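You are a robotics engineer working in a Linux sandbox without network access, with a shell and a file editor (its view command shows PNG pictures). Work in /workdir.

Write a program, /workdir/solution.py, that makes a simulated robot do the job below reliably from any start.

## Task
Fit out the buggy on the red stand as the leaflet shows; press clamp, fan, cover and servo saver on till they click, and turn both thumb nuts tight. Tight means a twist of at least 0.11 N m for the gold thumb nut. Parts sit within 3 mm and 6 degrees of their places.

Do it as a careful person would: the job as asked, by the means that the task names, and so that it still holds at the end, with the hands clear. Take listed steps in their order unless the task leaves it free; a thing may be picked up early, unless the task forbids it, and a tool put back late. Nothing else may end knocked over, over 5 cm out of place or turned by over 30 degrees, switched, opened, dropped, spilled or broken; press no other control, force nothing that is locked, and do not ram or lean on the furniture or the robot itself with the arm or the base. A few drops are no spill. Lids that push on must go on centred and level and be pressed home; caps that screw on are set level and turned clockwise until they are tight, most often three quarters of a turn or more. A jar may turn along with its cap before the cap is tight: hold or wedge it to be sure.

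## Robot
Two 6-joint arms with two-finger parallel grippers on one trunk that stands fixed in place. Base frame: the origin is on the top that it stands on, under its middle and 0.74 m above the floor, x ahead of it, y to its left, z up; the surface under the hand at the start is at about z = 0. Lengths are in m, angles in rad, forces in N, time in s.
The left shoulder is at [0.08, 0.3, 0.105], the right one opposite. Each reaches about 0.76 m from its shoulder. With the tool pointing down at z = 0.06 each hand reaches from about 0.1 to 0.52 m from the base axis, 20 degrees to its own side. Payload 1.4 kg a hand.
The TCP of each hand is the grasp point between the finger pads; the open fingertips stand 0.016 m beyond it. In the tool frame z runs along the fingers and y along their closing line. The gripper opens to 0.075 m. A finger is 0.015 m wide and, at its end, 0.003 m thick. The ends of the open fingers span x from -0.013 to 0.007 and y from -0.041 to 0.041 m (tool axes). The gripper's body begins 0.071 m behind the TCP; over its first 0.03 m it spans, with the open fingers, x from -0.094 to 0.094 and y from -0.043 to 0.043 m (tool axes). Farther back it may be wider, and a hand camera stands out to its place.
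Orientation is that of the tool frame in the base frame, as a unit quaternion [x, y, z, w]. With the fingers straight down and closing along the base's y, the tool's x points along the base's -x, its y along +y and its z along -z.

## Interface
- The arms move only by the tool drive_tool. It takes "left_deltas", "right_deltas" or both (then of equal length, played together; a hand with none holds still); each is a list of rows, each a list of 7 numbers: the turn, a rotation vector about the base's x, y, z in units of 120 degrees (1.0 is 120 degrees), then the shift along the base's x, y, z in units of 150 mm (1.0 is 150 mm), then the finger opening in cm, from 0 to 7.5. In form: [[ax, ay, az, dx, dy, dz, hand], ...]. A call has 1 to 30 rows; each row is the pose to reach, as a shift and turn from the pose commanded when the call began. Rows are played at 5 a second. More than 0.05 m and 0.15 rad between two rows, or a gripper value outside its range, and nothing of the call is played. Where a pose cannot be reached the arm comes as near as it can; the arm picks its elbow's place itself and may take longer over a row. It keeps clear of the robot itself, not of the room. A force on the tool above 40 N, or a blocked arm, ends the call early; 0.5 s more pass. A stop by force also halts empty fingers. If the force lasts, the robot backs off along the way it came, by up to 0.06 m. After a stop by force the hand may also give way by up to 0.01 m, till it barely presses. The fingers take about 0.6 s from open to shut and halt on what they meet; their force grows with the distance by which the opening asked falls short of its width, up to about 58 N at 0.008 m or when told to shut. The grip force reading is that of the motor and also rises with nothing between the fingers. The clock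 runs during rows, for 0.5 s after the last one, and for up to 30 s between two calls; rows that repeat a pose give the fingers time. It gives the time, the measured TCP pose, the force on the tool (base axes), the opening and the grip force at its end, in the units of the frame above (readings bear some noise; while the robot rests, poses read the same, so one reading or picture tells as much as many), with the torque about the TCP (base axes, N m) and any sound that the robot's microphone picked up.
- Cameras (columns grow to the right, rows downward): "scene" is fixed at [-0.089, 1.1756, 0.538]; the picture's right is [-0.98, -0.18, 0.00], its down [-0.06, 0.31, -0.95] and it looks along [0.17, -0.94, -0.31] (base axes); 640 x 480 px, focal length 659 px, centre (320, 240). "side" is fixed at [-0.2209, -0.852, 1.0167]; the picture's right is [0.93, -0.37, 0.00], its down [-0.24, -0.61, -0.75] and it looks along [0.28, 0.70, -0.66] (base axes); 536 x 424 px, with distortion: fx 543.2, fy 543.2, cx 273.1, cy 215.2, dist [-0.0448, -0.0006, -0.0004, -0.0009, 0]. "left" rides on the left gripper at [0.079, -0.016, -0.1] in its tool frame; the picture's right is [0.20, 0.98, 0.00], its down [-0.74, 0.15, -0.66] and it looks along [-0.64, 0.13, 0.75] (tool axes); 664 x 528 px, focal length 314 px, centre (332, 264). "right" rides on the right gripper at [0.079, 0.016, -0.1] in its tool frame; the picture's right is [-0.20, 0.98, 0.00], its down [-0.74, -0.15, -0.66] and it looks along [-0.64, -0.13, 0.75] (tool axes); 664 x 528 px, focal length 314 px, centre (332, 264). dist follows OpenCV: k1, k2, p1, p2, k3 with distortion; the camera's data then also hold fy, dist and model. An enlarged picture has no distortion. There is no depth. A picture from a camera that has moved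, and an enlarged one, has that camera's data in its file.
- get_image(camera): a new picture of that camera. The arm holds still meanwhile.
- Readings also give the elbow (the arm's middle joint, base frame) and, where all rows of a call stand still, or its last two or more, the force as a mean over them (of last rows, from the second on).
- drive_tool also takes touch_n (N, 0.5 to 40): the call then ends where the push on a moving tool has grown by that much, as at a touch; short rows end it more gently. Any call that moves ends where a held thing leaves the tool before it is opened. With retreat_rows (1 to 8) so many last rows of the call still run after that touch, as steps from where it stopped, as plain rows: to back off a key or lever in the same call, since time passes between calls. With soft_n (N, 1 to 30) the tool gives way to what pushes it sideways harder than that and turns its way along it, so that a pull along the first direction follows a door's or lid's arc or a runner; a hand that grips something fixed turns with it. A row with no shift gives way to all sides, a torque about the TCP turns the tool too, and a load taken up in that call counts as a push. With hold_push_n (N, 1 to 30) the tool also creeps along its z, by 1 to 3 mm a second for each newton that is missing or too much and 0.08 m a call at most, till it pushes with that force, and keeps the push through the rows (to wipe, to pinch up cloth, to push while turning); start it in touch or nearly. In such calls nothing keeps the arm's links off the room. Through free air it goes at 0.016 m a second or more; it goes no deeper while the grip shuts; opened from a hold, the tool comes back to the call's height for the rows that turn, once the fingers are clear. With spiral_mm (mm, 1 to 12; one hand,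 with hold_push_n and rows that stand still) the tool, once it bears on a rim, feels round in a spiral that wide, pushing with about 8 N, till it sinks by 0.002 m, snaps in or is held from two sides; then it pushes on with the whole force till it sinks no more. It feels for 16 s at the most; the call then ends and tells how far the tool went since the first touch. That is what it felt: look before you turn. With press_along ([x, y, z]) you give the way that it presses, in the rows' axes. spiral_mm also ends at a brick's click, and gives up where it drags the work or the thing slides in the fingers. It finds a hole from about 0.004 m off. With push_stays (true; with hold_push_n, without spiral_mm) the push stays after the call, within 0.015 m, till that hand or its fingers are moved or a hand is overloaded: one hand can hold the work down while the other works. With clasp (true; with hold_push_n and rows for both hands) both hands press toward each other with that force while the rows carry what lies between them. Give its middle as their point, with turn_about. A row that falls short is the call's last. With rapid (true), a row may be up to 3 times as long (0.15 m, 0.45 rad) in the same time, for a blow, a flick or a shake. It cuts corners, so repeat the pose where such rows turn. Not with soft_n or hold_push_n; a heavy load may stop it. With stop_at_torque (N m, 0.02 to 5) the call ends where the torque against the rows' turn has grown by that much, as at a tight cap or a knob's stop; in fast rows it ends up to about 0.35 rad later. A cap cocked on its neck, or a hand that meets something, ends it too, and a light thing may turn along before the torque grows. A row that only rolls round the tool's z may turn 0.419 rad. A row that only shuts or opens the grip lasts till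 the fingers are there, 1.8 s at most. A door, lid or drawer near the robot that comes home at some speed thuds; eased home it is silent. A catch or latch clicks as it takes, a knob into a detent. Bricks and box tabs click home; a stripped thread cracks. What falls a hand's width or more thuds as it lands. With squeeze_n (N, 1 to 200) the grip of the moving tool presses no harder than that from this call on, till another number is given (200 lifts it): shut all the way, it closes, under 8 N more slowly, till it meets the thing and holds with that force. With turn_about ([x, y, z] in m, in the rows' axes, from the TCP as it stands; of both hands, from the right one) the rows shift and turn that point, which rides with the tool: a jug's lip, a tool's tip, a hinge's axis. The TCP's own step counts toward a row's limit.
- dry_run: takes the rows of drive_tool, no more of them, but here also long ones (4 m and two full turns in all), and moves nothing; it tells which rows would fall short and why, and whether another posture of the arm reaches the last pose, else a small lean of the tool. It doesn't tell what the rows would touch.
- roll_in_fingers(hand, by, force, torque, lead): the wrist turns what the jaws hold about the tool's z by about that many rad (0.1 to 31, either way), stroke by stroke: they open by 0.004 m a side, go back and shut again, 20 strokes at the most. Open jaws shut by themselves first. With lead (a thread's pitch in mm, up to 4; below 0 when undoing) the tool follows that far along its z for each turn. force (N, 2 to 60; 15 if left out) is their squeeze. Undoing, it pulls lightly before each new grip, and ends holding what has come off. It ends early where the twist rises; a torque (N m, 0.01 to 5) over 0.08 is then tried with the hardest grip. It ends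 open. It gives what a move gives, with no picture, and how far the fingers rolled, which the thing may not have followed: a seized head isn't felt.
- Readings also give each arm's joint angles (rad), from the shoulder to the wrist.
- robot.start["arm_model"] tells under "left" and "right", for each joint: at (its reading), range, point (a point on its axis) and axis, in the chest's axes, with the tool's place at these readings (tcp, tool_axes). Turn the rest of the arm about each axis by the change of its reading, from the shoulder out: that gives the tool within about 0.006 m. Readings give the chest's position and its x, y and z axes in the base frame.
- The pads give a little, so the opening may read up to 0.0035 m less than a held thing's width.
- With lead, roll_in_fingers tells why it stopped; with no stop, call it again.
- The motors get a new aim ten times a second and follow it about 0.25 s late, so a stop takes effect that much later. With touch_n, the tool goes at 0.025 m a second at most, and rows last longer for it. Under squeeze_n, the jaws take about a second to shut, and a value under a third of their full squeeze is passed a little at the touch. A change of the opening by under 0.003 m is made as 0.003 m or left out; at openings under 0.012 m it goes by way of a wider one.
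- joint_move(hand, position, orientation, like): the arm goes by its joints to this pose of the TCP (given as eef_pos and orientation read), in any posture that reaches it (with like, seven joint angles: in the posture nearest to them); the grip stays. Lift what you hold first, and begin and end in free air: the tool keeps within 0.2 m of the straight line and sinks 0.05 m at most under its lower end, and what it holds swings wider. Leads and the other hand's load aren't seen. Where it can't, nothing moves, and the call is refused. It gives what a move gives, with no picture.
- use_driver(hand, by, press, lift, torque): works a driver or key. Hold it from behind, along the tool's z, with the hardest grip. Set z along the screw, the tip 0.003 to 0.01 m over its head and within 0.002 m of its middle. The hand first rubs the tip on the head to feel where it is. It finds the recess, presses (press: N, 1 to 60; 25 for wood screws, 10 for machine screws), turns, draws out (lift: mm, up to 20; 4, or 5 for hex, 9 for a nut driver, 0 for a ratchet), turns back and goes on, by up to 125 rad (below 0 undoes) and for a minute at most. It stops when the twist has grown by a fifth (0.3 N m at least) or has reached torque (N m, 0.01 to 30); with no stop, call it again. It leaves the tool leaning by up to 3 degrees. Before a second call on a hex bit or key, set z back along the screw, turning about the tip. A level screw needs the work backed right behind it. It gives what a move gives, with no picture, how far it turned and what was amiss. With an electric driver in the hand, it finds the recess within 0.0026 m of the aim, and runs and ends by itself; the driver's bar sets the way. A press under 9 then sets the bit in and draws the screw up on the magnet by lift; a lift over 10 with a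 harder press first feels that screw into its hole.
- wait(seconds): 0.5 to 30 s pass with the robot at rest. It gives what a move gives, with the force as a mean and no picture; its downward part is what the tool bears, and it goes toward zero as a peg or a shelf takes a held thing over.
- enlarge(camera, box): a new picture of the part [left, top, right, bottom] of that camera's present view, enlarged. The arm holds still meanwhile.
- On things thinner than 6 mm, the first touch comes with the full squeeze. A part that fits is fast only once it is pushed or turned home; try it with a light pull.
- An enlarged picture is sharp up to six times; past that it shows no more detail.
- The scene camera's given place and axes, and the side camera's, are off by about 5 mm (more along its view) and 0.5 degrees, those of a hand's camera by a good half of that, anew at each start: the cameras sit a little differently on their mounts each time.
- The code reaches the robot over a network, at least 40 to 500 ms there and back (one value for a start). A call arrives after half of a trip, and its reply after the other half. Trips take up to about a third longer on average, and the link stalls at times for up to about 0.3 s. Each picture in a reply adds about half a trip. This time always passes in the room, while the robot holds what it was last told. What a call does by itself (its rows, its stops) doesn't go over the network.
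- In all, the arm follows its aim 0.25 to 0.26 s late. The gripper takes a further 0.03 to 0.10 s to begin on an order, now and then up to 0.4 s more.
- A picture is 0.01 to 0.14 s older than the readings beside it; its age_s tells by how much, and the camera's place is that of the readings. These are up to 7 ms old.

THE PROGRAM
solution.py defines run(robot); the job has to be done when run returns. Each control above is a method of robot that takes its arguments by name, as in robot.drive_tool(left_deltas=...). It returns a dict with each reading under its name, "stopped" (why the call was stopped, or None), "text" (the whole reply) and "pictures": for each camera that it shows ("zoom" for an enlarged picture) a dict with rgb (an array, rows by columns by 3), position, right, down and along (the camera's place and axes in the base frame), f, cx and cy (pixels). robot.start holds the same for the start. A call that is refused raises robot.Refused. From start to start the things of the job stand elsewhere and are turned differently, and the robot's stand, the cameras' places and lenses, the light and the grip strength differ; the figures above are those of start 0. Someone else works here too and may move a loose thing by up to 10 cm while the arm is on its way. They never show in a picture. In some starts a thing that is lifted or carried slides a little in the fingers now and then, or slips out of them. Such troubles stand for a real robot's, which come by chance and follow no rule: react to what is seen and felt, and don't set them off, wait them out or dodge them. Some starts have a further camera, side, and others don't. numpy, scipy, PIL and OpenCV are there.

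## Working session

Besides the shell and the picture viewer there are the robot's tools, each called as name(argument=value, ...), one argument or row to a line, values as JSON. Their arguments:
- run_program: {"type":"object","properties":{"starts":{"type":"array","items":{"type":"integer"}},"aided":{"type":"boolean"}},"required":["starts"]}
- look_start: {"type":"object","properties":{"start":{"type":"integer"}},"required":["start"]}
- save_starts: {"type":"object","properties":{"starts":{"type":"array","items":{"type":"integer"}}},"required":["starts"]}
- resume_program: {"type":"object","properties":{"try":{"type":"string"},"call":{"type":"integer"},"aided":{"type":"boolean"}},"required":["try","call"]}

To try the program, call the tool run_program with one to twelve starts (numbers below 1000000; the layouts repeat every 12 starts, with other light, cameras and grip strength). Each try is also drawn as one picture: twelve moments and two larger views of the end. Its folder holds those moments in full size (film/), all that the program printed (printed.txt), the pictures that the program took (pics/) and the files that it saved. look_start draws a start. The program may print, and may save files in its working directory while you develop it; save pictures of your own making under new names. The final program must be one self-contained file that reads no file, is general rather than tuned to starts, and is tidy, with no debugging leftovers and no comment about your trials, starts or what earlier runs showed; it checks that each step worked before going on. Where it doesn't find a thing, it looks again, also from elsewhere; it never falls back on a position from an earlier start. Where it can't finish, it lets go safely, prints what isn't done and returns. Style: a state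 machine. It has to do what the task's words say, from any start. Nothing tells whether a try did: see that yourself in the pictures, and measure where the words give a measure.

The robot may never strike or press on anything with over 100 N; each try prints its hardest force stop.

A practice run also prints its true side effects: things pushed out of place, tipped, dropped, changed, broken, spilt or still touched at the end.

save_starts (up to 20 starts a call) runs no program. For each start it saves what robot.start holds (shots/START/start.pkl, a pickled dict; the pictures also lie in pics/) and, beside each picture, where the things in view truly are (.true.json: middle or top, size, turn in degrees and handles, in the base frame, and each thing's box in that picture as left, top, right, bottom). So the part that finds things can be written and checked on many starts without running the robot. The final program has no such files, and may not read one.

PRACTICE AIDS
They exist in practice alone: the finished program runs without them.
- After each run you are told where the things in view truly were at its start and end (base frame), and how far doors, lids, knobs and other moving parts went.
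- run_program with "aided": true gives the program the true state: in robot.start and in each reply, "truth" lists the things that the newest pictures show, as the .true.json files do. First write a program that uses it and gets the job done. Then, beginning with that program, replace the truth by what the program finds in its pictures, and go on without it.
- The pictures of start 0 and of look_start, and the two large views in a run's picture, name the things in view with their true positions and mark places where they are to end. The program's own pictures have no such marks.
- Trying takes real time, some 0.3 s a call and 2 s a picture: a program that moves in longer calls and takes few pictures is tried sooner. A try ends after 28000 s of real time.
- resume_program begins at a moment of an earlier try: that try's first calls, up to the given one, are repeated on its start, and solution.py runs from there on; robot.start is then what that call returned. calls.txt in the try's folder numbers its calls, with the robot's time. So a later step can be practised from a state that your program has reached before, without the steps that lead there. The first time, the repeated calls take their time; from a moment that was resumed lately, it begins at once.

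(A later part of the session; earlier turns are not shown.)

```bash
cd /workdir && cat src/s9_handling.py src/s11_job.py
```

```text
from s8_sighting import *  # DEV
from devtruth import versus, nut_truth  # DEV

# ----------------------------------------------------------------------------------------------------------------------
# Handwork
# ----------------------------------------------------------------------------------------------------------------------
NUT_TWIST = 0.13     # N m; the stop goes by what the twist has beyond the joints' friction
NUT_SQUEEZE = 40     # N; with this grip the fingers slip on the knurl before the thread can strip


class Lost(Trouble):
    """A part is not where it was believed to be."""


class Hand:
    """What an arm does with parts."""

    def __init__(self, bench, arm):
        self.bench, self.arm = bench, arm

    @property
    def where(self):
        """The pose of the part in the hand."""
        return self.arm.tool() @ self.arm.held

    def go(self, tool, gap=None):
        self.bench.travel(self.arm, self.arm.solve(tool)[0], gap)

    def carry(self, poses, step=0.012, force=None, point=None):
        """Leads the part through some poses; at the last one it bears with a force on a point given in its own frame."""
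        point = apply(poses[-1], np.zeros(3) if point is None else point)
        self.arm.glide([where @ inv(self.arm.held) for where in poses], step, None, force, point)

    def hover(self, where, tolerance=0.0006):
        self.carry([where])
        self.arm.settle(where @ inv(self.arm.held), tolerance)

    # Taking and leaving

    def take(self, part, hold):
        arm, kind = self.arm, part.kind
        self.go(shifted(hold.tool, hold.open_way[-1]), hold.gap)
        part.where = hold.where
        sight = arm.look([zoom_on(arm, corners_round(kind, part.where))])
        fit = fit_part(self.bench, sight, part, [0.006, 0.006, 0.001, 0.006, 0.006, 0.1], 0.05)
        if fit.points > 40:
            if fit.score < 0.3:
                raise Lost(f'the {kind.name} is not where it was')
            part.where = sight.camera @ fit.where
        versus(part, part.where)  # DEV
        tool = part.where @ hold.grasp
        near = shifted(tool, unit(hold.open_way[0]) * min(0.01, norm(hold.open_way[0])))
        arm.glide([shifted(tool, offset) for offset in hold.open_way[::-1]] + [near])
        arm.settle(near, 0.001, 2)
        arm.glide([tool], 0.003)
        arm.settle(tool, 0.001, 2)
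        miss = (inv(tool) @ arm.tool())[:3, 3]
        if norm(miss) > 0.005:
            note('miss', miss * 1000, arm.reading('force'))  # DEV
            raise Trouble(f'the fingers do not get round the {kind.name}')
        arm.set_grip(0)
        note('grip', miss * 1000, arm.gap * 1000, hold.width * 1000, arm.reading('gripper_force'), arm.reading('force'))  # DEV
        if not self.grips(hold):
            self.leave(hold.gap, hold.open_way)
            raise Lost(f'the fingers did not close on the {kind.name} as they should')
        arm.load, arm.held = part, shifted(inv(hold.grasp), -miss * (1, 0, 1))
        tool = arm.tool()
        arm.glide([shifted(tool, offset) for offset in hold.loaded_way], 0.008)
        note('lifted', arm.gap * 1000, arm.reading('force'), (arm.tool() - tool)[:3, 3] * 1000 - hold.loaded_way[-1] * 1000)  # DEV

    def grips(self, hold):
        return abs(self.arm.gap + 0.0007 - hold.width) < 0.003

    def check_load(self, sight=None):
        arm = self.arm
        if arm.gap < 0.003:
            raise Lost(f'the {arm.load.kind.name} has left the fingers')
        fit = fit_load(self.bench, sight or arm.look([zoom_on(arm, corners_round(arm.load.kind, self.where))]))
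        if fit.score > 0.4:
            arm.held = arm.mount @ fit.where

    def leave(self, gap, way):
        """Opens the fingers and draws the hand back."""
        arm = self.arm
        arm.load = None
        arm.glide([arm.tool()])
        arm.set_grip(gap)
        tool = arm.tool()
        arm.glide([shifted(tool, offset) for offset in way], 0.008)

    def back_off(self):
        """Draws the hand, and what it holds, into free air."""
        arm, space = self.arm, self.bench.space(self.arm)
        if space.all(arm.q[None])[0] < 0.008:
            tool, load = arm.tool(), apply(arm.held, skin(arm.load.kind)) if arm.load else finger_cloud(arm.gap, FINGER_EDGES)
            way = way_out(space, tool, arm.gap, load)[1] or [unit(Z - tool[:3, 2]) * 0.03]
            arm.glide([shifted(tool, offset) for offset in way], 0.006)

    def land(self, where, beyond=0.004):
        """Lowers the part to a pose and some way beyond; tells how far above that pose it comes to rest."""
        self.hover(shifted(where, Z * 0.003))
        self.carry([shifted(where, -Z * beyond)], 0.0015)
        return (self.where - where)[2, 3]

    def put_down(self, hold):
        arm, part = self.arm, self.arm.load
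        self.go(shifted(hold.tool, hold.loaded_way[-1]))
        self.check_load()
        self.carry([shifted(hold.where, offset) for offset in hold.loaded_way[::-1]])
        height = self.land(hold.where)
        part.where = resting(part.kind, self.where)
        note('put down', height * 1000, arm.reading('force'))  # DEV
        self.leave(hold.gap, hold.open_way)

    # Raking

    def rake(self, sweep):
        """Pushes a part along with the strap, bit by bit for as long as it yields, and comes back the same way."""
        arm, part = self.arm, sweep.pushed
        self.go(shifted(sweep.tool, sweep.loaded_way[-1]))
        sight = arm.look([None, zoom_on(arm, corners_round(STRAP, self.where))])
        self.check_load(sight)
        world = fit_buggy(self.bench, sight)
        start = sweep.where if world is None else world @ sweep.where
        way = [shifted(start, offset) for offset in sweep.loaded_way]
        self.carry(way[::-1], 0.008)
        self.hover(start, 0.001)
        for offset in along([sweep.shift], 0.025):
            self.carry([shifted(start, offset)], 0.006, unit(offset) * 0.5 * part.kind.weight, apply(inv(start), part.middle))
            note('raked', offset * 1000, *self.off(shifted(start, offset)))  # DEV
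            if (shifted(start, offset) - self.where)[:3, 3] @ unit(offset) > 0.012:
                break
        part.where = shifted(part.where, unit(sweep.shift) * max((self.where - start)[:3, 3] @ unit(sweep.shift) - RAKE_GAP, 0))
        self.carry([start, *way], 0.01)

    # Seating

    def sight_seat(self, seat):
        """Looks at the part in the hand and at its seat; gives the seat as the arm has it."""
        arm, kind = self.arm, self.arm.load.kind
        sight = arm.look([None, zoom_on(arm, np.vstack([corners_round(kind, where) for where in (seat, self.where)]))])
        self.check_load(sight)
        world = fit_buggy(self.bench, sight)
        if world is None:
            raise Trouble('the buggy is not where it was')
        arm.load.where = sight.tool @ arm.held
        versus(arm.load, arm.load.where)  # DEV
        for base in self.bench.parts:
            if base.kind.name == kind.base:
                fit = fit_part(self.bench, sight, base, [0.0005, 0.0005, 0.0003, 0.005, 0.005, 0.015])
                base.where = sight.camera @ fit.where if fit.score > 0.5 else base.where
                versus(base, base.where)  # DEV
                seat = base.where @ inv(base.seat) @ seat
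        return world @ seat

    def approach(self, hold):
        """Brings the part over its seat; gives the seat as the arm has it."""
        kind = self.arm.load.kind
        self.go(shifted(hold.tool, hold.loaded_way[-1]))
        self.check_load()
        self.carry([shifted(hold.where, offset) for offset in hold.loaded_way[:0:-1] + [Z * (kind.entry + 0.007)]])
        seat = self.sight_seat(hold.where)
        self.hover(shifted(seat, Z * (kind.entry + 0.004)), 0.001)
        return seat

    def seat(self, hold):
        """Puts the part in its place and makes it fast; the fingers stay on it."""
        kind = self.arm.load.kind
        way_in = {MOTOR: self.lay_in, CLAMP: self.clip_on, SAVER: self.slip_on, STRAP: self.strap_on, NUT: self.slip_on}
        seat = self.approach(hold)
        for _ in range(3):
            clicks = self.arm.link.clicks
            if way_in.get(kind, self.slide_in)(seat) and (kind.button is None or self.press(clicks)) or not self.comes_off():
                return
            self.carry([shifted(self.where, Z * 0.003), shifted(seat, Z * (kind.entry + 0.007))], 0.004)
            seat = self.sight_seat(hold.where)
        raise Trouble(f'the {kind.name} does not go into its place')

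    def lay_in(self, seat):
        height = self.land(shifted(seat, Z * MOTOR.rim), MOTOR.rim - MOTOR.drop + 0.001) + MOTOR.rim
        note('laid', *self.off(seat))  # DEV
        return height < MOTOR.drop + 0.003

    def clip_on(self, seat):
        height = self.land(shifted(seat, Z * CLAMP.rim), 0.006)
        note('laid', *self.off(seat))  # DEV
        return height < 0.003

    def slip_on(self, seat):
        """Taps the part on its studs, each time where its holes are the most likely to meet them, till it sinks."""
        kind = self.arm.load.kind
        guesses = np.random.default_rng(0).normal(size=(400, 3)) * (0.0013, 0.0013, 0.004 * (kind is STRAP))
        chances, bias = np.ones(len(guesses)), np.zeros(3)

        def nearness(a, b):
            return np.exp(-(norm((a - b) * (1, 1, 0.08 * (kind is STRAP))) / 0.0011) ** 2)

        for _ in range(14):
            aim = guesses[(nearness(guesses[:, None], guesses) @ chances).argmax()] - bias
            rim = seat @ flat(*aim[:2], kind.rim, aim[2])
            above = shifted(rim, Z * 0.003)
            self.carry([shifted(self.where, Z * max(0, (above - self.where)[2, 3])), above, rim], 0.0015)
            here = inv(seat) @ self.where
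            self.carry([seat @ flat(*here[:2, 3], kind.rim - 0.001, yaw_of(here))] * 2, 0.002, -Z * 3.5)
            here = inv(seat) @ self.where
            tried = np.r_[here[:2, 3], yaw_of(here)]
            note('hop', (aim + bias) * 1000, *self.off(seat))  # DEV
            if here[2, 3] < kind.rim - 0.001:
                self.carry([seat @ flat(*tried[:2], max(kind.rim - 0.005, 0), tried[2])] * 2, 0.002, -Z * 4)
                note('sunk', *self.off(seat))  # DEV
                if (self.where - seat)[2, 3] < max(kind.rim - 0.0032, 0.0015):
                    return True
            chances *= 1 - 0.75 * nearness(guesses, tried)
            bias += 0.35 * (tried - aim - bias)
        return False

    def strap_on(self, seat):
        if not self.slip_on(seat):
            return False
        here = inv(seat) @ self.where
        self.carry([seat @ flat(*here[:2, 3], 0, yaw_of(here))], 0.0015, -Z * 4)
        note('down', *self.off(seat))  # DEV
        return (self.where - seat)[2, 3] < 0.003

    def off(self, seat):  # DEV
        return np.r_[(self.where - seat)[:3, 3] * 1000, turn_of((self.where @ inv(seat))[:3, :3]) / DEG], self.arm.reading('force')  # DEV

    def slide_in(self, seat):
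        """Sets the part on the rim of its tray, dips one corner into it, slides that home and brings the rest down."""
        kind, over = self.arm.load.kind, self.arm.load.kind.corner[0] < 0
        way = np.r_[np.sign(inv(seat)[:2, :3] @ self.arm.tool()[:3, 0] + 0.01 * np.array([1, -1])), 0]
        low = np.r_[kind.corner, 0] * way
        onward = seat[:3, :3] @ way
        start = shifted(seat, Z * kind.rim - onward * 0.0024)
        rim = self.land(start)
        note('rim', *self.off(seat))  # DEV
        angles = np.clip(0.003 / (2 * np.abs(kind.corner)), 2.5 * DEG, 6 * DEG) * np.sign(low[:2])
        dip = pose(turn([-angles[1], angles[0], 0]))
        self.carry([shifted(start, Z * rim) @ dip], 0.003, -Z * 3, low)
        note('dip', *self.off(seat))  # DEV
        home = shifted(seat, onward * 0.0007 + Z * rim)
        self.carry([shifted(home, Z * kind.rim) @ dip], 0.001, onward * 1.8 - Z * 2, low)
        note('slid', *self.off(seat))  # DEV
        self.carry([shifted(home, Z * (kind.rim - 0.002)), home], 0.002, onward * 1.8 - Z * 4)
        note('level', *self.off(seat))  # DEV
        self.carry([shifted(seat, Z * rim)], 0.001, -Z * 4)
        note('down', *self.off(seat))  # DEV
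        return kind.button is not None or (self.where - seat)[2, 3] - rim < 0.4 * kind.rim

    def press(self, clicks):
        """Pushes the part straight down, harder and harder; tells whether it has clicked."""
        where, button, link = self.where, self.arm.load.kind.button, self.arm.link
        for force in range(9, 50, 6):
            if link.clicks > clicks or self.arm.reading('force')[2] > 31:
                break
            self.carry([where] * 2, 0.001, -Z * force, button * (1, 1, 0))
            note('press', force, *self.off(where))  # DEV
        self.carry([where] * 2, 0.001)
        return link.clicks > clicks

    def comes_off(self):
        """Tries the part with a pull that is too light to lift the buggy."""
        where = self.where
        self.carry([shifted(where, Z * 0.005)], 0.002)
        note('pull', *self.off(where))  # DEV
        if (self.where - where)[2, 3] > 0.002:
            return True
        self.carry([where], 0.002)
        return False

    # Tightening

    def tighten(self, arc):
        """Turns a nut stroke by stroke, till the twist has ended two strokes on end."""
        arm, stops = self.arm, 0
        self.go(shifted(arc[0], Z * 0.035), NUT_GAP)
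        world = fit_buggy(self.bench, arm.look([None, FAR_HALF]))
        arc = arc if world is None else world @ arc
        arm.glide([arc[0]], 0.008)
        for stroke in range(450 // len(arc)):
            arm.settle(arc[0], 0.001, 2)
            starting = stroke * len(arc) < 50
            arm.set_grip(0, 12 if starting else NUT_SQUEEZE)
            if abs(arm.gap - 0.019) > 0.003:
                raise Lost('the thumb nut is not on its stud')
            stops = stops + 1 if self.meets_twist(arc, 2 * starting) else 0
            reached = apart(arc, arm.tool())[1].argmin()
            note('stroke', stroke, stops, reached, arm.reading('wrist_torque'), nut_truth(arc))  # DEV
            arm.set_grip(NUT_GAP)
            if stops == 2:
                break
            arm.follow(arm.solve(arc[reached::-1])[0])
        arm.glide([shifted(arm.tool(), Z * 0.04)], 0.008)
        return stops == 2

    def meets_twist(self, arc, push):
        way = self.arm.solve(arc[1:])[0]
        try:
            self.arm.follow(way, push=self.arm.bearing(way[len(way) // 2], -Z * push), stop_at_torque=NUT_TWIST)
        except Stopped as stop:
            if 'torque' not in str(stop):
                raise
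            return True
        return False
from s10_finder import *  # DEV
import devlog  # DEV

# ----------------------------------------------------------------------------------------------------------------------
# The job, as a state machine: each state is a method that returns the next one
# ----------------------------------------------------------------------------------------------------------------------
STEPS = [(kind, seat) for kind in KIT for seat in kind.seats]
MOST_SETBACKS, MOST_RAKINGS, HARD_RAKING = 10, 8, 15


class Job:
    def __init__(self, link):
        self.bench = Bench({hand: Arm(link, hand) for hand in HANDS})
        self.step, self.setbacks, self.rakings = 0, 0, 0
        self.finder, self.rounds, self.wanted = None, 0, [MOTOR]
        self.part, self.hand, self.holds, self.stuck, self.pushed, self.trouble = [None] * 6

    def run(self, state=None):
        state = state or self.locate
        while state:
            try:
                state = self.entering(state)  # DEV
                state = state and state()
            except Trouble as trouble:
                note('TROUBLE', trouble)  # DEV
                self.trouble, self.setbacks = trouble, self.setbacks + 1
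                state = self.recover if self.setbacks <= MOST_SETBACKS else self.give_up

    def entering(self, state):  # DEV
        return state  # DEV

    def loose(self, kind):
        return [part for part in self.bench.parts if part.kind is kind and part.seat is None]

    def options(self, part, seat=None):
        """Each arm's grasps of a part where it lies, or on a seat."""
        return [Options(self.bench.planned_space(arm, part), part.kind, part.where if seat is None else seat, seat is not None)
                for arm in self.bench.arms.values()]

    def seat_options(self, part):
        return self.options(part, part.kind.seats[sum(other.kind is part.kind for other in self.bench.parts if other.seat is not None)])

    # Getting to know the bench

    def locate(self):
        """Finds the buggy, and by it where each hand truly is."""
        bench = self.bench
        bench.table = Table(np.eye(4))
        first, buggy = find_buggy(bench)
        for arm in bench.arms.values():
            arm.origin = inv(buggy)
        bench.table, bench.buggy = Table(inv(buggy)), [(BUGGY, np.eye(4))]
        sights = list(calibrate(bench, first, 5))
        bench.other(first).origin, bench.table = first.base, Table(first.base)
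        note('base off', step_of(devlog.LINK.chassis @ first.base) * 1000)  # DEV
        self.finder = Finder(bench)
        for sight in itertools.chain(sights, calibrate(bench, bench.other(first), 5)):
            self.finder.keep(sight)
        bench.table.account_for(BUGGY, np.eye(4), 0.02)
        return self.survey

    def survey(self):
        """Looks all over the table."""
        for _ in range(16):
            if not self.finder.explore(60):
                break
        self.finder.trim()
        return self.search

    def search(self):
        """Follows up what the pictures suggest, and takes more of them while parts are missing."""
        self.finder.follow_up(max(0.35 - 0.04 * self.rounds, 0.15), 1 + self.rounds // 2, max(PROOF - 0.04 * self.rounds, 0.18))
        note('missing', [kind.name for kind in self.finder.missing()])  # DEV
        if not set(self.finder.missing()) & set(KIT if self.rounds < 4 and self.step == 0 else self.wanted):
            self.rounds = 0
            if not self.finder.missing():
                self.finder.forget()
            return self.choose
        self.rounds += 1
        if self.rounds > 10:
            self.trouble = Trouble('not all parts can be found')
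            return self.give_up
        for _ in range(3):
            self.finder.explore(0, 1 + 0.8 * self.rounds)
        return self.search

    # Choosing what to do next

    def choose(self):
        """Goes for the next part of the leaflet. The nuts have to be within the fingers' reach while the strap is still loose."""
        if self.step == len(STEPS):
            return self.finish
        kind = STEPS[self.step][0]
        self.wanted = [NUT, STRAP] if kind is STRAP else [kind]
        if set(self.wanted) & set(self.finder.missing()):
            return self.search
        for part in sum(map(self.loose, self.wanted), [])[:None if kind is STRAP else 1]:
            self.part, self.hand, picks = part, None, self.options(part)
            hard = min(cheapest(pick.costs, pick.hold)[0] for pick in picks) > WORST_HOLD
            if hard and STRAP not in (part.kind, *[p.kind for p in self.bench.parts if p.seat is not None]) and self.rakings < MOST_RAKINGS:
                self.stuck, self.wanted = part, self.wanted + [STRAP]
                return self.free if self.loose(STRAP) else self.search
        move = next_move(self.bench, part, picks, self.seat_options(part))[1]
        if move is None:
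            raise Trouble(f'there is no way to take the {kind.name}')
        return self.begin(part, move)

    def free(self):
        """Goes for the strap to rake a part into the open, or first for a neighbour that is in the way of that."""
        stuck, strap = self.stuck, self.loose(STRAP)[0]
        self.rakings += 1
        cost, move = rake_move(self.bench, stuck, strap, self.options(strap))
        note('rake', stuck.kind.name, stuck.middle * 1000, cost)  # DEV
        if cost > HARD_RAKING:
            gaps = {part: distance_to([part.thing], apply(stuck.where, skin(stuck.kind)), 0.1).min()
                    for part in self.bench.parts if part.seat is None and part not in (stuck, strap)}
            for part in sorted((part for part in gaps if gaps[part] < 0.09), key=gaps.get):
                clearing_cost, clearing = staged_move(self.bench, part, first_holds(self.options(part)),
                                                      self.seat_options(part), [stuck.middle])
                if clearing_cost < cost:
                    return self.begin(part, clearing)
        if move is None:
            self.rakings = MOST_RAKINGS
            return self.choose
        return self.begin(strap, move)

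    def begin(self, part, move):
        self.part, self.holds, self.hand = part, move, Hand(self.bench, move[0].arm)
        first, last = self.holds  # DEV
        note('MOVE', part.kind.name, first.arm.hand, first.cost, np.arccos(min(1, -first.tool[2, 2])) / DEG, '>', last.cost, np.arccos(min(1, -last.tool[2, 2])) / DEG, 'seat' if getattr(last, 'seated', 0) else last.where[:3, 3] * 1000, getattr(last, 'shift', 0) * 1000, 'tip', apply(first.grasp, TIP) * 1000, 'w', first.width * 1000)  # DEV
        return self.take

    # Moving and fitting parts

    def take(self):
        self.hand.take(self.part, self.holds[0])
        goal = self.holds[1]
        return self.rake if isinstance(goal, Sweep) else self.seat if goal.seated else self.put_down

    def put_down(self):
        self.hand.put_down(self.holds[1])
        return self.follow if self.pushed else self.choose

    def rake(self):
        self.pushed = self.holds[1].pushed
        self.hand.rake(self.holds[1])
        return self.set_aside

    def set_aside(self):
        """Finds a free place for what the hand holds."""
        space, away = self.bench.planned_space(self.hand.arm, self.part), [self.pushed.middle] if self.pushed else []
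        move = staged_move(self.bench, self.part, [(space, self.holds[0])], self.seat_options(self.part), away)[1]
        if move is None:
            raise Trouble(f'there is no free place for the {self.part.kind.name}')
        self.holds = move
        note('aside', move[1].cost, move[1].where[:3, 3] * 1000)  # DEV
        return self.put_down

    def follow(self):
        """Looks where a part has been pushed to."""
        part, self.pushed = self.pushed, None
        self.look_for(part)
        return self.choose

    def look_for(self, part):
        self.bench.parts.remove(part)
        self.finder.forget(part.middle)
        self.finder.inspect(part.kind, part.where)

    def seat(self):
        self.hand.seat(self.holds[1])
        return self.release

    def release(self):
        hold = self.holds[1]
        self.part.where = hold.where
        self.hand.leave(hold.gap, hold.open_way)
        return self.tighten if self.part.kind is NUT else self.check

    def tighten(self):
        arcs = {arm: turning_arc(self.bench.planned_space(arm, self.part), self.part.where) for arm in self.bench.arms.values()}
        arm = max(arcs, key=lambda arm: len(arcs[arm]) + 8 * (arm is self.hand.arm))
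        self.hand = Hand(self.bench, arm)
        if len(arcs[arm]) < 5 or not self.hand.tighten(arcs[arm]):
            raise Trouble('the thumb nut does not get tight')
        return self.check

    def check(self):
        arm, part = self.hand.arm, self.part
        sight = arm.look([None, zoom_on(arm, corners_round(part.kind, part.where, 0.02))])
        fit_buggy(self.bench, sight)
        fit = fit_part(self.bench, sight, part, [0.002] * 3 + [0.03] * 3)
        part.seat, part.where = part.where, sight.camera @ fit.where
        versus(part, part.where)  # DEV
        self.step, self.setbacks, self.rakings = self.step + 1, 0, 0
        for arm in self.bench.arms.values():
            arm.failures = []
        return self.choose

    # Setbacks and the end

    def recover(self):
        """Gets the hand clear, lays aside what it still holds, and looks anew for a part that is lost."""
        if self.finder is None:
            return self.locate
        hand, part = self.hand, self.part
        if hand:
            hand.arm.failures.append(hand.arm.tool())
            if hand.arm.load and hand.grips(self.holds[0]):
                hand.back_off()
                return self.set_aside
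            if hand.arm.load:
                part.where = resting(part.kind, hand.where)
            hand.arm.load = None
            hand.arm.set_grip(max(hand.arm.gap, self.holds[0].gap))
            hand.back_off()
        self.hand, self.part = None, None
        if part and part.seat is None:
            self.look_for(part)
        return self.follow if self.pushed else self.choose

    def give_up(self):
        return None

    def finish(self):
        for arm in self.bench.arms.values():
            self.bench.park(arm)
        note('FINISHED')  # DEV
        return None
```

```bash
cd /workdir && cat src/s8_sighting.py src/s6_arm.py
```

```text
from s7_grasps import *  # DEV

# ----------------------------------------------------------------------------------------------------------------------
# Sightings: of the fingers, of the buggy, and of parts whose place is roughly known
# ----------------------------------------------------------------------------------------------------------------------
FAR_HALF = [166, 0, 498, 264]


def corners_round(kind, where, pad=0.012):
    return apply(where, np.array(list(itertools.product(*zip(kind.shape.low - pad, kind.shape.high + pad)))))


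def zoom_on(arm, points, most=4.0):
    return box_round(apply(inv(arm.tool() @ arm.mount), points), 1.3, most)


def fit_mount(sight):
    """Finds how the camera sits on the hand from where the fingers show."""
    arm, shape, guess = sight.arm, sight.hand[0], inv(camera_mount(sight.arm.hand))
    starts = [best_shift(sight.views[0], shape, shifted(guess, Z * depth * MM), reach=20) for depth in range(-9, 10, 3)]
    fits = [Fit(sight.views, shape, guess, [0.004] * 3 + [0.006] * 3, (), (12, 6, 3, 3), start=where)
            for where, _ in sorted(starts, key=lambda start: -start[1])[:3]]
    fit = max(fits, key=lambda fit: fit.score)
    note('mount', arm.hand, fit.score, step_of(inv(guess) @ fit.where) * 1000)  # DEV
    arm.mount = inv(fit.where)
    sight.camera = arm.tool(sight.q) @ arm.mount
    return fit.score


def fit_buggy(bench, sight):
    """Fits the buggy in a sight and lets the arm learn from it; gives the buggy's pose as the arm believed it, or None."""
    arm, view, guess = sight.arm, sight.views[0], inv(sight.camera)
    others = sight.seen([part.thing for part in bench.parts if part is not arm.load])
    others += [(arm.load.kind.shape, inv(arm.mount) @ arm.held)] if arm.load else []
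    starts = [guess]
    if len(arm.fixes) < 3:
        axis = unit(apply(guess, BUGGY.middle))
        shifts = [best_shift(view, BUGGY, pose(turn(axis * k * 2.5 * DEG)) @ guess, others, 60) for k in range(-4, 5)]
        starts = [where for where, _ in sorted(shifts, key=lambda shift: -shift[1])[:3]]
    elif len(arm.fixes) < 8:
        starts = [best_shift(view, BUGGY, guess, others, 24)[0], guess]
    finest = max(view.f for view in sight.views)
    for start in starts:
        fit = Fit(sight.views, BUGGY, guess, arm.doubt(sight) * 9, others, (0.025 * finest, 0.014 * finest, 6, 3.5), start)
        note('buggy', arm.hand, fit.score, fit.points, step_of(sight.camera @ fit.where) * 1000); show(fit, 'b')  # DEV
        if fit.score > 0.6 and fit.points > 80:
            arm.learn(sight.q, fit)
            sight.camera, sight.located = inv(fit.where), True
            return arm.tool(sight.q) @ arm.mount @ fit.where
    return None


def free_views(bench, arm, targets, distances, elevations, margin, count):
    """Some postures, drawn by chance, in which the arm's camera faces one of the targets and the arm has room."""
    azimuths = np.arange(12) * 30 * DEG + bench.random.random()
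    cameras = cameras_facing(np.zeros(3), distances, np.radians(elevations), azimuths)
    cameras = shifted(bench.random.choice(cameras, 4000), bench.random.choice(targets, 4000))
    q, reach = arm.solve(cameras @ inv(arm.mount))
    q, space, found = q[reach > 0.06], bench.planned_space(arm, None), []
    for first in range(0, len(q), 100):
        if len(found) < count:
            found += list(q[first:first + 100][space.all(q[first:first + 100]) > margin])
    return found[:count]


def calibrate(bench, arm, fixes):
    """Shows the arm the buggy from several sides, till it knows where its hand truly is; yields the sights."""
    for _ in range(3 * fixes):
        if len(arm.fixes) >= fixes:
            return
        if len(arm.fixes) < 2:
            views = free_views(bench, arm, [Z * 0.05], [0.3, 0.33], [50, 65, 80], 0.05, 30)
        else:
            targets = bench.random.uniform((-0.06, -0.1, 0.05), (0.06, 0.1, 0.05), (30, 3))
            views = free_views(bench, arm, targets, [0.2, 0.24, 0.3], [35, 45, 55, 70, 85], 0.035, 30)
        if views:
            known = np.array([q for q, *_ in arm.fixes] or [arm.q])
            sign = 1 if arm.fixes else -1
            bench.travel(arm, max(views, key=lambda q: sign * norm(known - q).min()), OPEN)
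            sight = arm.look([None, FAR_HALF])
            if not arm.fixes:
                fit_mount(sight)
            if fit_buggy(bench, sight) is not None:
                yield sight
    raise Trouble(f'the {arm.hand} camera does not make out the buggy')


def fit_part(bench, sight, part, spread, search=0.0, shaded=False):
    """Fits a part near its believed pose; the spread is in the world's axes, the search an angle in the picture."""
    view, shape, guess = sight.views[-1], part.kind.shape, inv(sight.camera) @ part.where
    others = sight.seen([thing for thing in bench.things(part) if thing[0].exact])
    middle, fits = pose(part.where[:3, :3].T, shape.middle), []

    def fitted(start):
        return Fit([view], shape, guess, covariance_in(middle, spread), others, (view.f * 0.015, 8, 5), start, shaded)

    for yaw in (0, -6, 6, -12, 12) if search and part.kind is not NUT else (0,):
        start = guess @ middle @ flat(0, 0, 0, yaw * DEG) @ inv(middle)
        fits.append(fitted(best_shift(view, shape, start, others, view.f * search)[0] if search else start))
        if fits[-1].score > 0.8:
            break
    if search and part.kind in (STRAP, PACK):
        where = max(fits, key=lambda fit: fit.score).where
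        fits += [fitted(where @ flat(0, slide * MM)) for slide in (-28, -21, -14, -7, 7, 14, 21, 28)]
    fit = max(fits, key=lambda fit: fit.score)
    note('part', part.kind.name, fit.score, fit.points, (sight.camera @ fit.where - part.where)[:3, 3] * 1000, turn_of((sight.camera @ fit.where @ inv(part.where))[:3, :3]) / DEG); show(fit, 'p')  # DEV
    return fit


def fit_placed(bench, sight, part, seat):
    """Fits a part that has been let go on its seat. It may also lie on the rim, with one side or with all."""
    kind, fits = part.kind, []
    rises = [pose(turn(np.cross(side, Z) * kind.rim / (2 * side @ side)), Z * kind.rim / 2) for side in sides(kind)]
    for off in [np.eye(4), pose(p=Z * (kind.drop if kind is NUT else kind.rim))] + rises:
        part.where = seat @ off
        fits.append(fit_part(bench, sight, part, [0.002] * 3 + [0.02] * 3, 0.03 * bool(fits), True))
        if fits[0].score > 0.93:
            break
    fit = max(fits, key=lambda fit: fit.score + 0.03 * (fit is fits[0]))
    part.where = sight.camera @ fit.where
    return fit


def sides(kind):
    """The middles of those sides of a part that can get caught on a rim."""
    axes = {MOTOR: [X], PACK: [Y], STRAP: [Y], SAVER: [], NUT: []}.get(kind, [X, Y])
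    return [sign * axis * (kind.shape.high - kind.shape.low) / 2 for axis in axes for sign in (-1, 1)]


def is_home(kind, where, seat):
    """Whether a part lies flat on its seat."""
    off = inv(seat) @ where
    heights = apply(off, [*sides(kind), np.zeros(3)])[:, 2]
    note('home?', heights.max() * 1000, np.ptp(heights) * 1000, off[:2, 3] * 1000, yaw_of(off) / DEG)  # DEV
    return (max(heights.max(), np.ptp(heights)) < np.clip(0.6 * kind.rim, 0.0024, 0.0036) and norm(off[:2, 3]) < 0.0045
            and (kind is NUT or abs(yaw_of(off)) < 6 * DEG))


def fit_load(bench, sight):
    """Fits the part in the hand. The fingers centre it and square it up along their closing line, but it may have slid."""
    arm, view, shape = sight.arm, sight.views[-1], sight.arm.load.kind.shape
    others = sight.seen([thing for thing in bench.things(arm.load) if thing[0].exact])
    spin, down = 0.1 if arm.load.kind is SAVER else 0.015, unit(-sight.tool[2, :3] * (1, 0, 1))

    def fitted(slide, tilt, looseness):
        held = pose(p=TIP + slide * down) @ pose(rot(1, tilt)) @ pose(p=-TIP) @ arm.held
        spread = [0.002 * looseness, 0.0004, 0.001 * looseness, 0.012, 0.04 * looseness, spin]
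        prior = covariance_in(inv(held) @ pose(p=TIP), spread)
        return Fit([view], shape, inv(arm.mount) @ held, prior, others, (view.f * 0.02, 8, 5), shaded=True)

    fit = fitted(0, 0, 1)
    if fit.score < 0.75:
        tried = [(slide * MM, 0) for slide in (4, 8, 12, 16)] + [(0, tilt * DEG) for tilt in (-25, -12, 12, 25)]
        other = max((fitted(*guess, 2.5) for guess in tried), key=lambda fit: fit.score)
        fit = other if other.score > fit.score + 0.1 else fit
    note('load', arm.load.kind.name, fit.score, fit.points, (arm.mount @ fit.where - arm.held)[:3, 3] * 1000, turn_of((arm.mount @ fit.where @ inv(arm.held))[:3, :3]) / DEG); show(fit, 'l')  # DEV
    return fit
from s5_planning import *  # DEV

# ----------------------------------------------------------------------------------------------------------------------
# An arm: its true kinematics, learnt from pictures of the buggy, its motion and its camera
# ----------------------------------------------------------------------------------------------------------------------
OPEN = 0.075
LINK_WEIGHTS = ((1, 12.2, (0, 0, 0.132)), (2, 8.3, (-0.054, 0, 0.122)), (3, 4.5, (0, 0, 0.055)), (4, 3.4, (0, 0, 0)),
                (5, 5.4, (0.005, 0, 0.07)))
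JOINT_LAG = np.array([0.004, 0.014, 0.007, 0.007, 0.010, 0.005])
JOINT_STIFFNESS = np.array([80, 80, 80, 10, 10, 10])
JOINT_LEVERS = np.array([0.35, 0.35, 0.3, 0.25, 0.18, 0.06])
JOINT_PLAY = np.array([0.002, 0.002, 0.002, 0.003, 0.003, 0.004])
ERROR_SPREAD = np.r_[0.025, 0.025, 0.01, 0.006, 0.008, 0.02,        # the arm's foot: shift and turn
                     0.001, 0.012, 0.012, 0.06, 0.06, 0.06,         # the joints' zeros
                     0.001, 0.002, 0.003, 0.008, 0.008, 0.005,      # the joints' give, rad per N m
                     0.0015, 0.0015, 0.0015, 0.005, 0.005, 0.001]   # the hand on the wrist: shift and turn


class Trouble(Exception):
    """A step did not go as it should."""


class Stopped(Trouble):
    """The robot has ended a move early."""


class Link:
    """The connection to the robot, with its latest readings."""

    def __init__(self, robot):
        self.robot, self.state, self.clicks = robot, robot.start, 0

    def call(self, name, **arguments):
        try:
            reply = getattr(self.robot, name)(**arguments)
        except self.robot.Refused as refusal:
            raise Trouble(f'{name} was refused: {refusal}') from None
        self.clicks += any(sound in str(reply.get('heard')) for sound in ('click', 'snap'))
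        if 'left_eef_pos' in reply:
            self.state = reply
        return reply


def camera_of(picture):
    return pose(squared_up(np.array([picture[k] for k in ('right', 'down', 'along')]).T), picture['position'])


def gravity_torques(frames):
    moment, weight, torques = 0, 0, []
    for k, mass, centre in reversed(LINK_WEIGHTS):
        moment, weight = moment + mass * apply(frames[k], centre), weight + mass
        lever, axis = moment - weight * frames[k][..., :3, 3], frames[k][..., :3, JOINT_AXES[k]]
        torques.append(lever[..., 0] * axis[..., 1] - lever[..., 1] * axis[..., 0])
    return np.stack([0 * torques[0]] + torques[::-1], -1)


class Sight:
    """Pictures taken from one posture, and where the camera then stood."""

    def __init__(self, arm, views, q):
        self.arm, self.views, self.q, self.gap = arm, views, q, arm.gap
        self.camera = arm.tool(q) @ arm.mount
        self.located = False

    @property
    def tool(self):
        return self.camera @ inv(self.arm.mount)

    @property
    def hand(self):
        return hand_shape(round(self.gap / MM)), inv(self.arm.mount)

    def seen(self, things):
        """(shape, pose) pairs as the camera has them, and the hand."""
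        return [(shape, inv(self.camera) @ where) for shape, where in things] + [self.hand]


class Arm:
    def __init__(self, link, hand):
        self.link, self.hand = link, hand
        self.origin, self.errors = np.eye(4), np.zeros(len(ERROR_SPREAD))
        self.covariance, self.fixes = np.diag(ERROR_SPREAD ** 2), []
        self.mount = camera_mount(hand)
        self.stated_mount = inv(forward(hand, self.q)) @ camera_of(link.state['pictures'][hand])
        self.commanded, self.grip, self.load, self.held = self.q, OPEN, None, None
        self.sag, self.push, self.failures = np.zeros(6), np.zeros(6), []

    def reading(self, name):
        return np.array(self.link.state[f'{self.hand}_{name}'], float)

    @property
    def q(self):
        """The joint readings, refined by the finer reading of the tool's place."""
        a, s = self.reading('joint angles'), -SIDE[self.hand]
        q = np.array([s * a[0], a[1], a[3], a[4], s * (a[5] - np.pi / 2), s * a[6]])
        slopes = jacobian(self.hand, q)[:3]
        miss = self.reading('eef_pos') - forward(self.hand, q)[:3, 3]
        return q + slopes.T @ np.linalg.solve(slopes @ slopes.T + 0.02 * np.eye(3), miss)

    @property
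    def gap(self):
        return float(self.reading('opening'))

    @property
    def base(self):
        return self.origin @ nudge(self.errors[:6])

    # Kinematics

    def bend(self, q, errors):
        """How far the true joint angles lie from their readings."""
        return errors[6:12] + errors[12:18] * gravity_torques(link_frames(self.hand, q + errors[6:12]))

    def frames(self, q, errors=None):
        errors = self.errors if errors is None else errors
        base = self.origin @ nudge(errors[:6])
        frames = [base @ frame for frame in link_frames(self.hand, q + self.bend(q, errors))]
        return frames[:-1] + [frames[-1] @ nudge(errors[18:])]

    def tool(self, q=None):
        return self.frames(self.q if q is None else q)[-1]

    def solve(self, tools):
        """The joint readings at which the tool truly has these poses, and their distance from the limits."""
        true, margin = inverse(self.hand, inv(self.base) @ tools @ inv(nudge(self.errors[18:])))
        q = true - self.errors[6:12]
        for _ in range(2):
            q = true - self.bend(q, self.errors)
        return q, np.minimum(margin, np.minimum(q - LOWER, UPPER - q).min(-1))

    def misses(self, q, buggy, errors):
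        """By what step the buggy, seen at these poses in the camera, lies off the world's origin."""
        return step_of(self.frames(q, errors)[-1] @ self.mount @ buggy)

    def slopes(self, q, buggy):
        here = self.misses(q, buggy, self.errors)
        steps = np.eye(len(self.errors)) * 1e-5
        return here, np.stack([(self.misses(q, buggy, self.errors + step) - here) / 1e-5 for step in steps], -1)

    @staticmethod
    def scatter(slopes):
        """The covariance that the play in the joints leaves."""
        play = slopes[..., 6:12] * JOINT_PLAY
        return play @ np.swapaxes(play, -1, -2) + np.diag(np.square([0.0003] * 3 + [0.001] * 3))

    def doubt(self, sight):
        """The covariance of the world's pose in a sight."""
        slopes = self.slopes(sight.q, inv(sight.camera))[1]
        return slopes @ self.covariance @ slopes.T + self.scatter(slopes)

    def learn(self, q, fit):
        """Adds one sighting of the buggy and fits the arm's errors to all of them."""
        self.fixes.append((q, fit.where, fit.information))
        postures, seen, information = map(np.array, zip(*self.fixes))
        for _ in range(3):
            miss, slopes = self.slopes(postures, seen)
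            weight = np.linalg.solve(np.eye(6) + information @ self.scatter(slopes), information)
            if len(self.fixes) > 4:
                weight /= 1 + np.einsum('ni,nij,nj->n', miss, weight, miss)[:, None, None] / 40
            weighted = np.swapaxes(slopes, 1, 2) @ weight
            self.covariance = np.linalg.inv((weighted @ slopes).sum(0) + np.diag(ERROR_SPREAD ** -2.0))
            self.errors -= self.covariance @ (np.einsum('nij,nj->i', weighted, miss) + self.errors / ERROR_SPREAD ** 2)

    # Motion

    def rows(self, commands, grip=None, **options):
        """Plays joint commands, one to a row."""
        self.grip = self.grip if grip is None else grip
        commands = np.clip(commands, LOWER, UPPER)
        for first in range(0, len(commands), 30):
            start, tools = forward(self.hand, self.commanded), forward(self.hand, commands[first:first + 30])
            turns = turn_of(tools[:, :3, :3] @ start[:3, :3].T) / (120 * DEG)
            shifts = (tools[:, :3, 3] - start[:3, 3]) / 0.15
            rows = np.c_[turns, shifts, np.full(len(tools), np.clip(self.grip, 0, OPEN) * 100)]
            reply = self.link.call('drive_tool', **{f'{self.hand}_deltas': rows.tolist()}, **options)
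            self.commanded = commands[first + len(tools) - 1]
            if reply['stopped'] or 'out of reach' in reply['text']:
                self.relax()
                raise Stopped(f'the {self.hand} arm stopped: {reply["stopped"] or "a pose was out of reach"}')

    def relax(self):
        """Commands the posture that the arm is in, which takes all force off it."""
        self.commanded, self.push = self.q, np.zeros(6)
        tool = forward(self.hand, self.commanded)
        self.link.call('joint_move', hand=self.hand, position=tool[:3, 3].tolist(),
                       orientation=Rotation.from_matrix(tool[:3, :3]).as_quat().tolist(),
                       like=self.reading('joint angles').tolist())

    def play(self, commands, grip=None, **options):
        """Plays commands with as many rows between them as a row's limits ask for."""
        rows = [self.commanded]
        for q in np.clip(commands, LOWER, UPPER):
            for count in itertools.count(1):
                way = np.linspace(rows[-1], q, count + 1)
                tools = forward(self.hand, way)
                distance, angle = apart(tools[:-1], tools[1:])
                if distance.max() < 0.045 and angle.max() < 0.14:
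                    break
            rows += list(way[1:])
        self.rows(rows[1:], grip, **options)

    def follow(self, way, grip=None, push=0, **options):
        """Moves through postures, leading each joint by as much as its friction makes it trail."""
        lead, commands = np.clip(self.commanded - self.q - self.offset(self.q) - self.push, -JOINT_LAG, JOINT_LAG), []
        for a, b in zip([self.q, *way], way):
            lead = np.clip(lead + 4 * (b - a), -JOINT_LAG, JOINT_LAG)
            commands.append(b + 0.9 * lead + self.offset(b))
        pushes, self.push = np.linspace(self.push, push + np.zeros(6), len(way) + 1)[1:], push + np.zeros(6)
        self.play(commands + pushes, grip, **options)

    def glide(self, tools, step=0.012, grip=None, force=None, point=None):
        """Moves the tool on straight lines through some poses, by `step` a row, and builds up a force at a point."""
        way = []
        for a, b in zip([self.tool(), *tools], tools):
            distance, angle = apart(a, b)
            way += list(between(a, b, np.linspace(0, 1, int(max(distance, 0.15 * angle) / step) + 2)[1:]))
        way = self.solve(np.array(way))[0]
        self.follow(way, grip, 0 if force is None else self.bearing(way[-1], force, point))

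    def settle(self, tool, tolerance, tries=3):
        """Works the joints through their friction till the tool has a pose; its height may be twice as far off."""
        goal = self.solve(tool)[0]
        for _ in range(tries):
            q, here = self.q, self.tool()
            if norm((here - tool)[:3, 3] * (1, 1, 0.5)) < tolerance and apart(here, tool)[1] < 15 * tolerance:
                return
            sign, off = np.sign(goal - q), np.abs(goal - q) * JOINT_LEVERS > 0.0003
            first = np.where(off, q + self.offset(q) + 0.6 * sign * JOINT_LAG, self.commanded)
            last = np.where(off, goal + self.offset(q) + 0.85 * sign * JOINT_LAG, self.commanded)
            self.play(np.linspace(first, last, 3))
            moved = (self.q - q) * sign > 0.001
            self.sag = self.sag + off * np.where(moved, 0.4 * (goal - self.q), 0.0015 * sign)

    def bearing(self, q, force, point=None):
        """How far the joints' commands have to lie beyond a posture for the tool to bear on a point with a force."""
        lever = np.zeros(3) if point is None else point - self.tool(q)[:3, 3]
        return np.r_[force, np.cross(lever, force)] @ jacobian(self.hand, q + self.errors[6:12]) / JOINT_STIFFNESS

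    def offset(self, q):
        """What is added to a command to bear the load, and for the sag that has been found in this posture."""
        return self.sag + (self.bearing(q, Z * self.load.kind.weight) if self.load else 0)

    def set_grip(self, gap, squeeze=200):
        self.rows([self.commanded] * 2, gap, squeeze_n=squeeze)

    # Pictures

    def picture(self, box=None):
        if box is None:
            return self.link.call('get_image', camera=self.hand)['pictures'][self.hand]
        return self.link.call('enlarge', camera=self.hand, box=[float(v) for v in box])['pictures']['zoom']

    def look(self, boxes=(None,)):
        pictures = [self.picture(box) for box in boxes]
        q = inverse(self.hand, camera_of(pictures[0]) @ inv(self.stated_mount))[0]
        return Sight(self, [View(picture) for picture in pictures], q)


LENS = np.array([332, 264, 313.8])


def box_round(points, least=2.0, most=5.0):
    """The box of a hand camera's picture that shows points given in the camera's frame, enlarged within bounds."""
    pixels = points[:, :2] / np.maximum(points[:, 2:], 0.02) * LENS[2] + LENS[:2]
    low, high = pixels.min(0), pixels.max(0)
    half = LENS[:2] / np.clip((2 * LENS[:2] / (high - low + 1)).min(), least, most)
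    middle = np.clip((low + high) / 2, half, 2 * LENS[:2] - half)
    return [*(middle - half), *(middle + half)]


def cameras_facing(target, distances, elevations, azimuths, pixel=(332, 115)):
    """Camera poses, in every spin, that show the target at a given pixel."""
    distance, elevation, azimuth, spin = [
        a.ravel() for a in np.meshgrid(distances, elevations, azimuths, np.arange(24) * 15 * DEG)]
    ray = unit(np.r_[pixel - LENS[:2], LENS[2]])
    to_axis = turn(unit(np.cross(ray, Z)) * np.arccos(ray[2]))
    aim = rot(2, azimuth) @ rot(1, -np.pi / 2 - elevation)
    return pose(aim @ rot(2, spin) @ to_axis, target - distance[:, None] * aim[:, :, 2])
```

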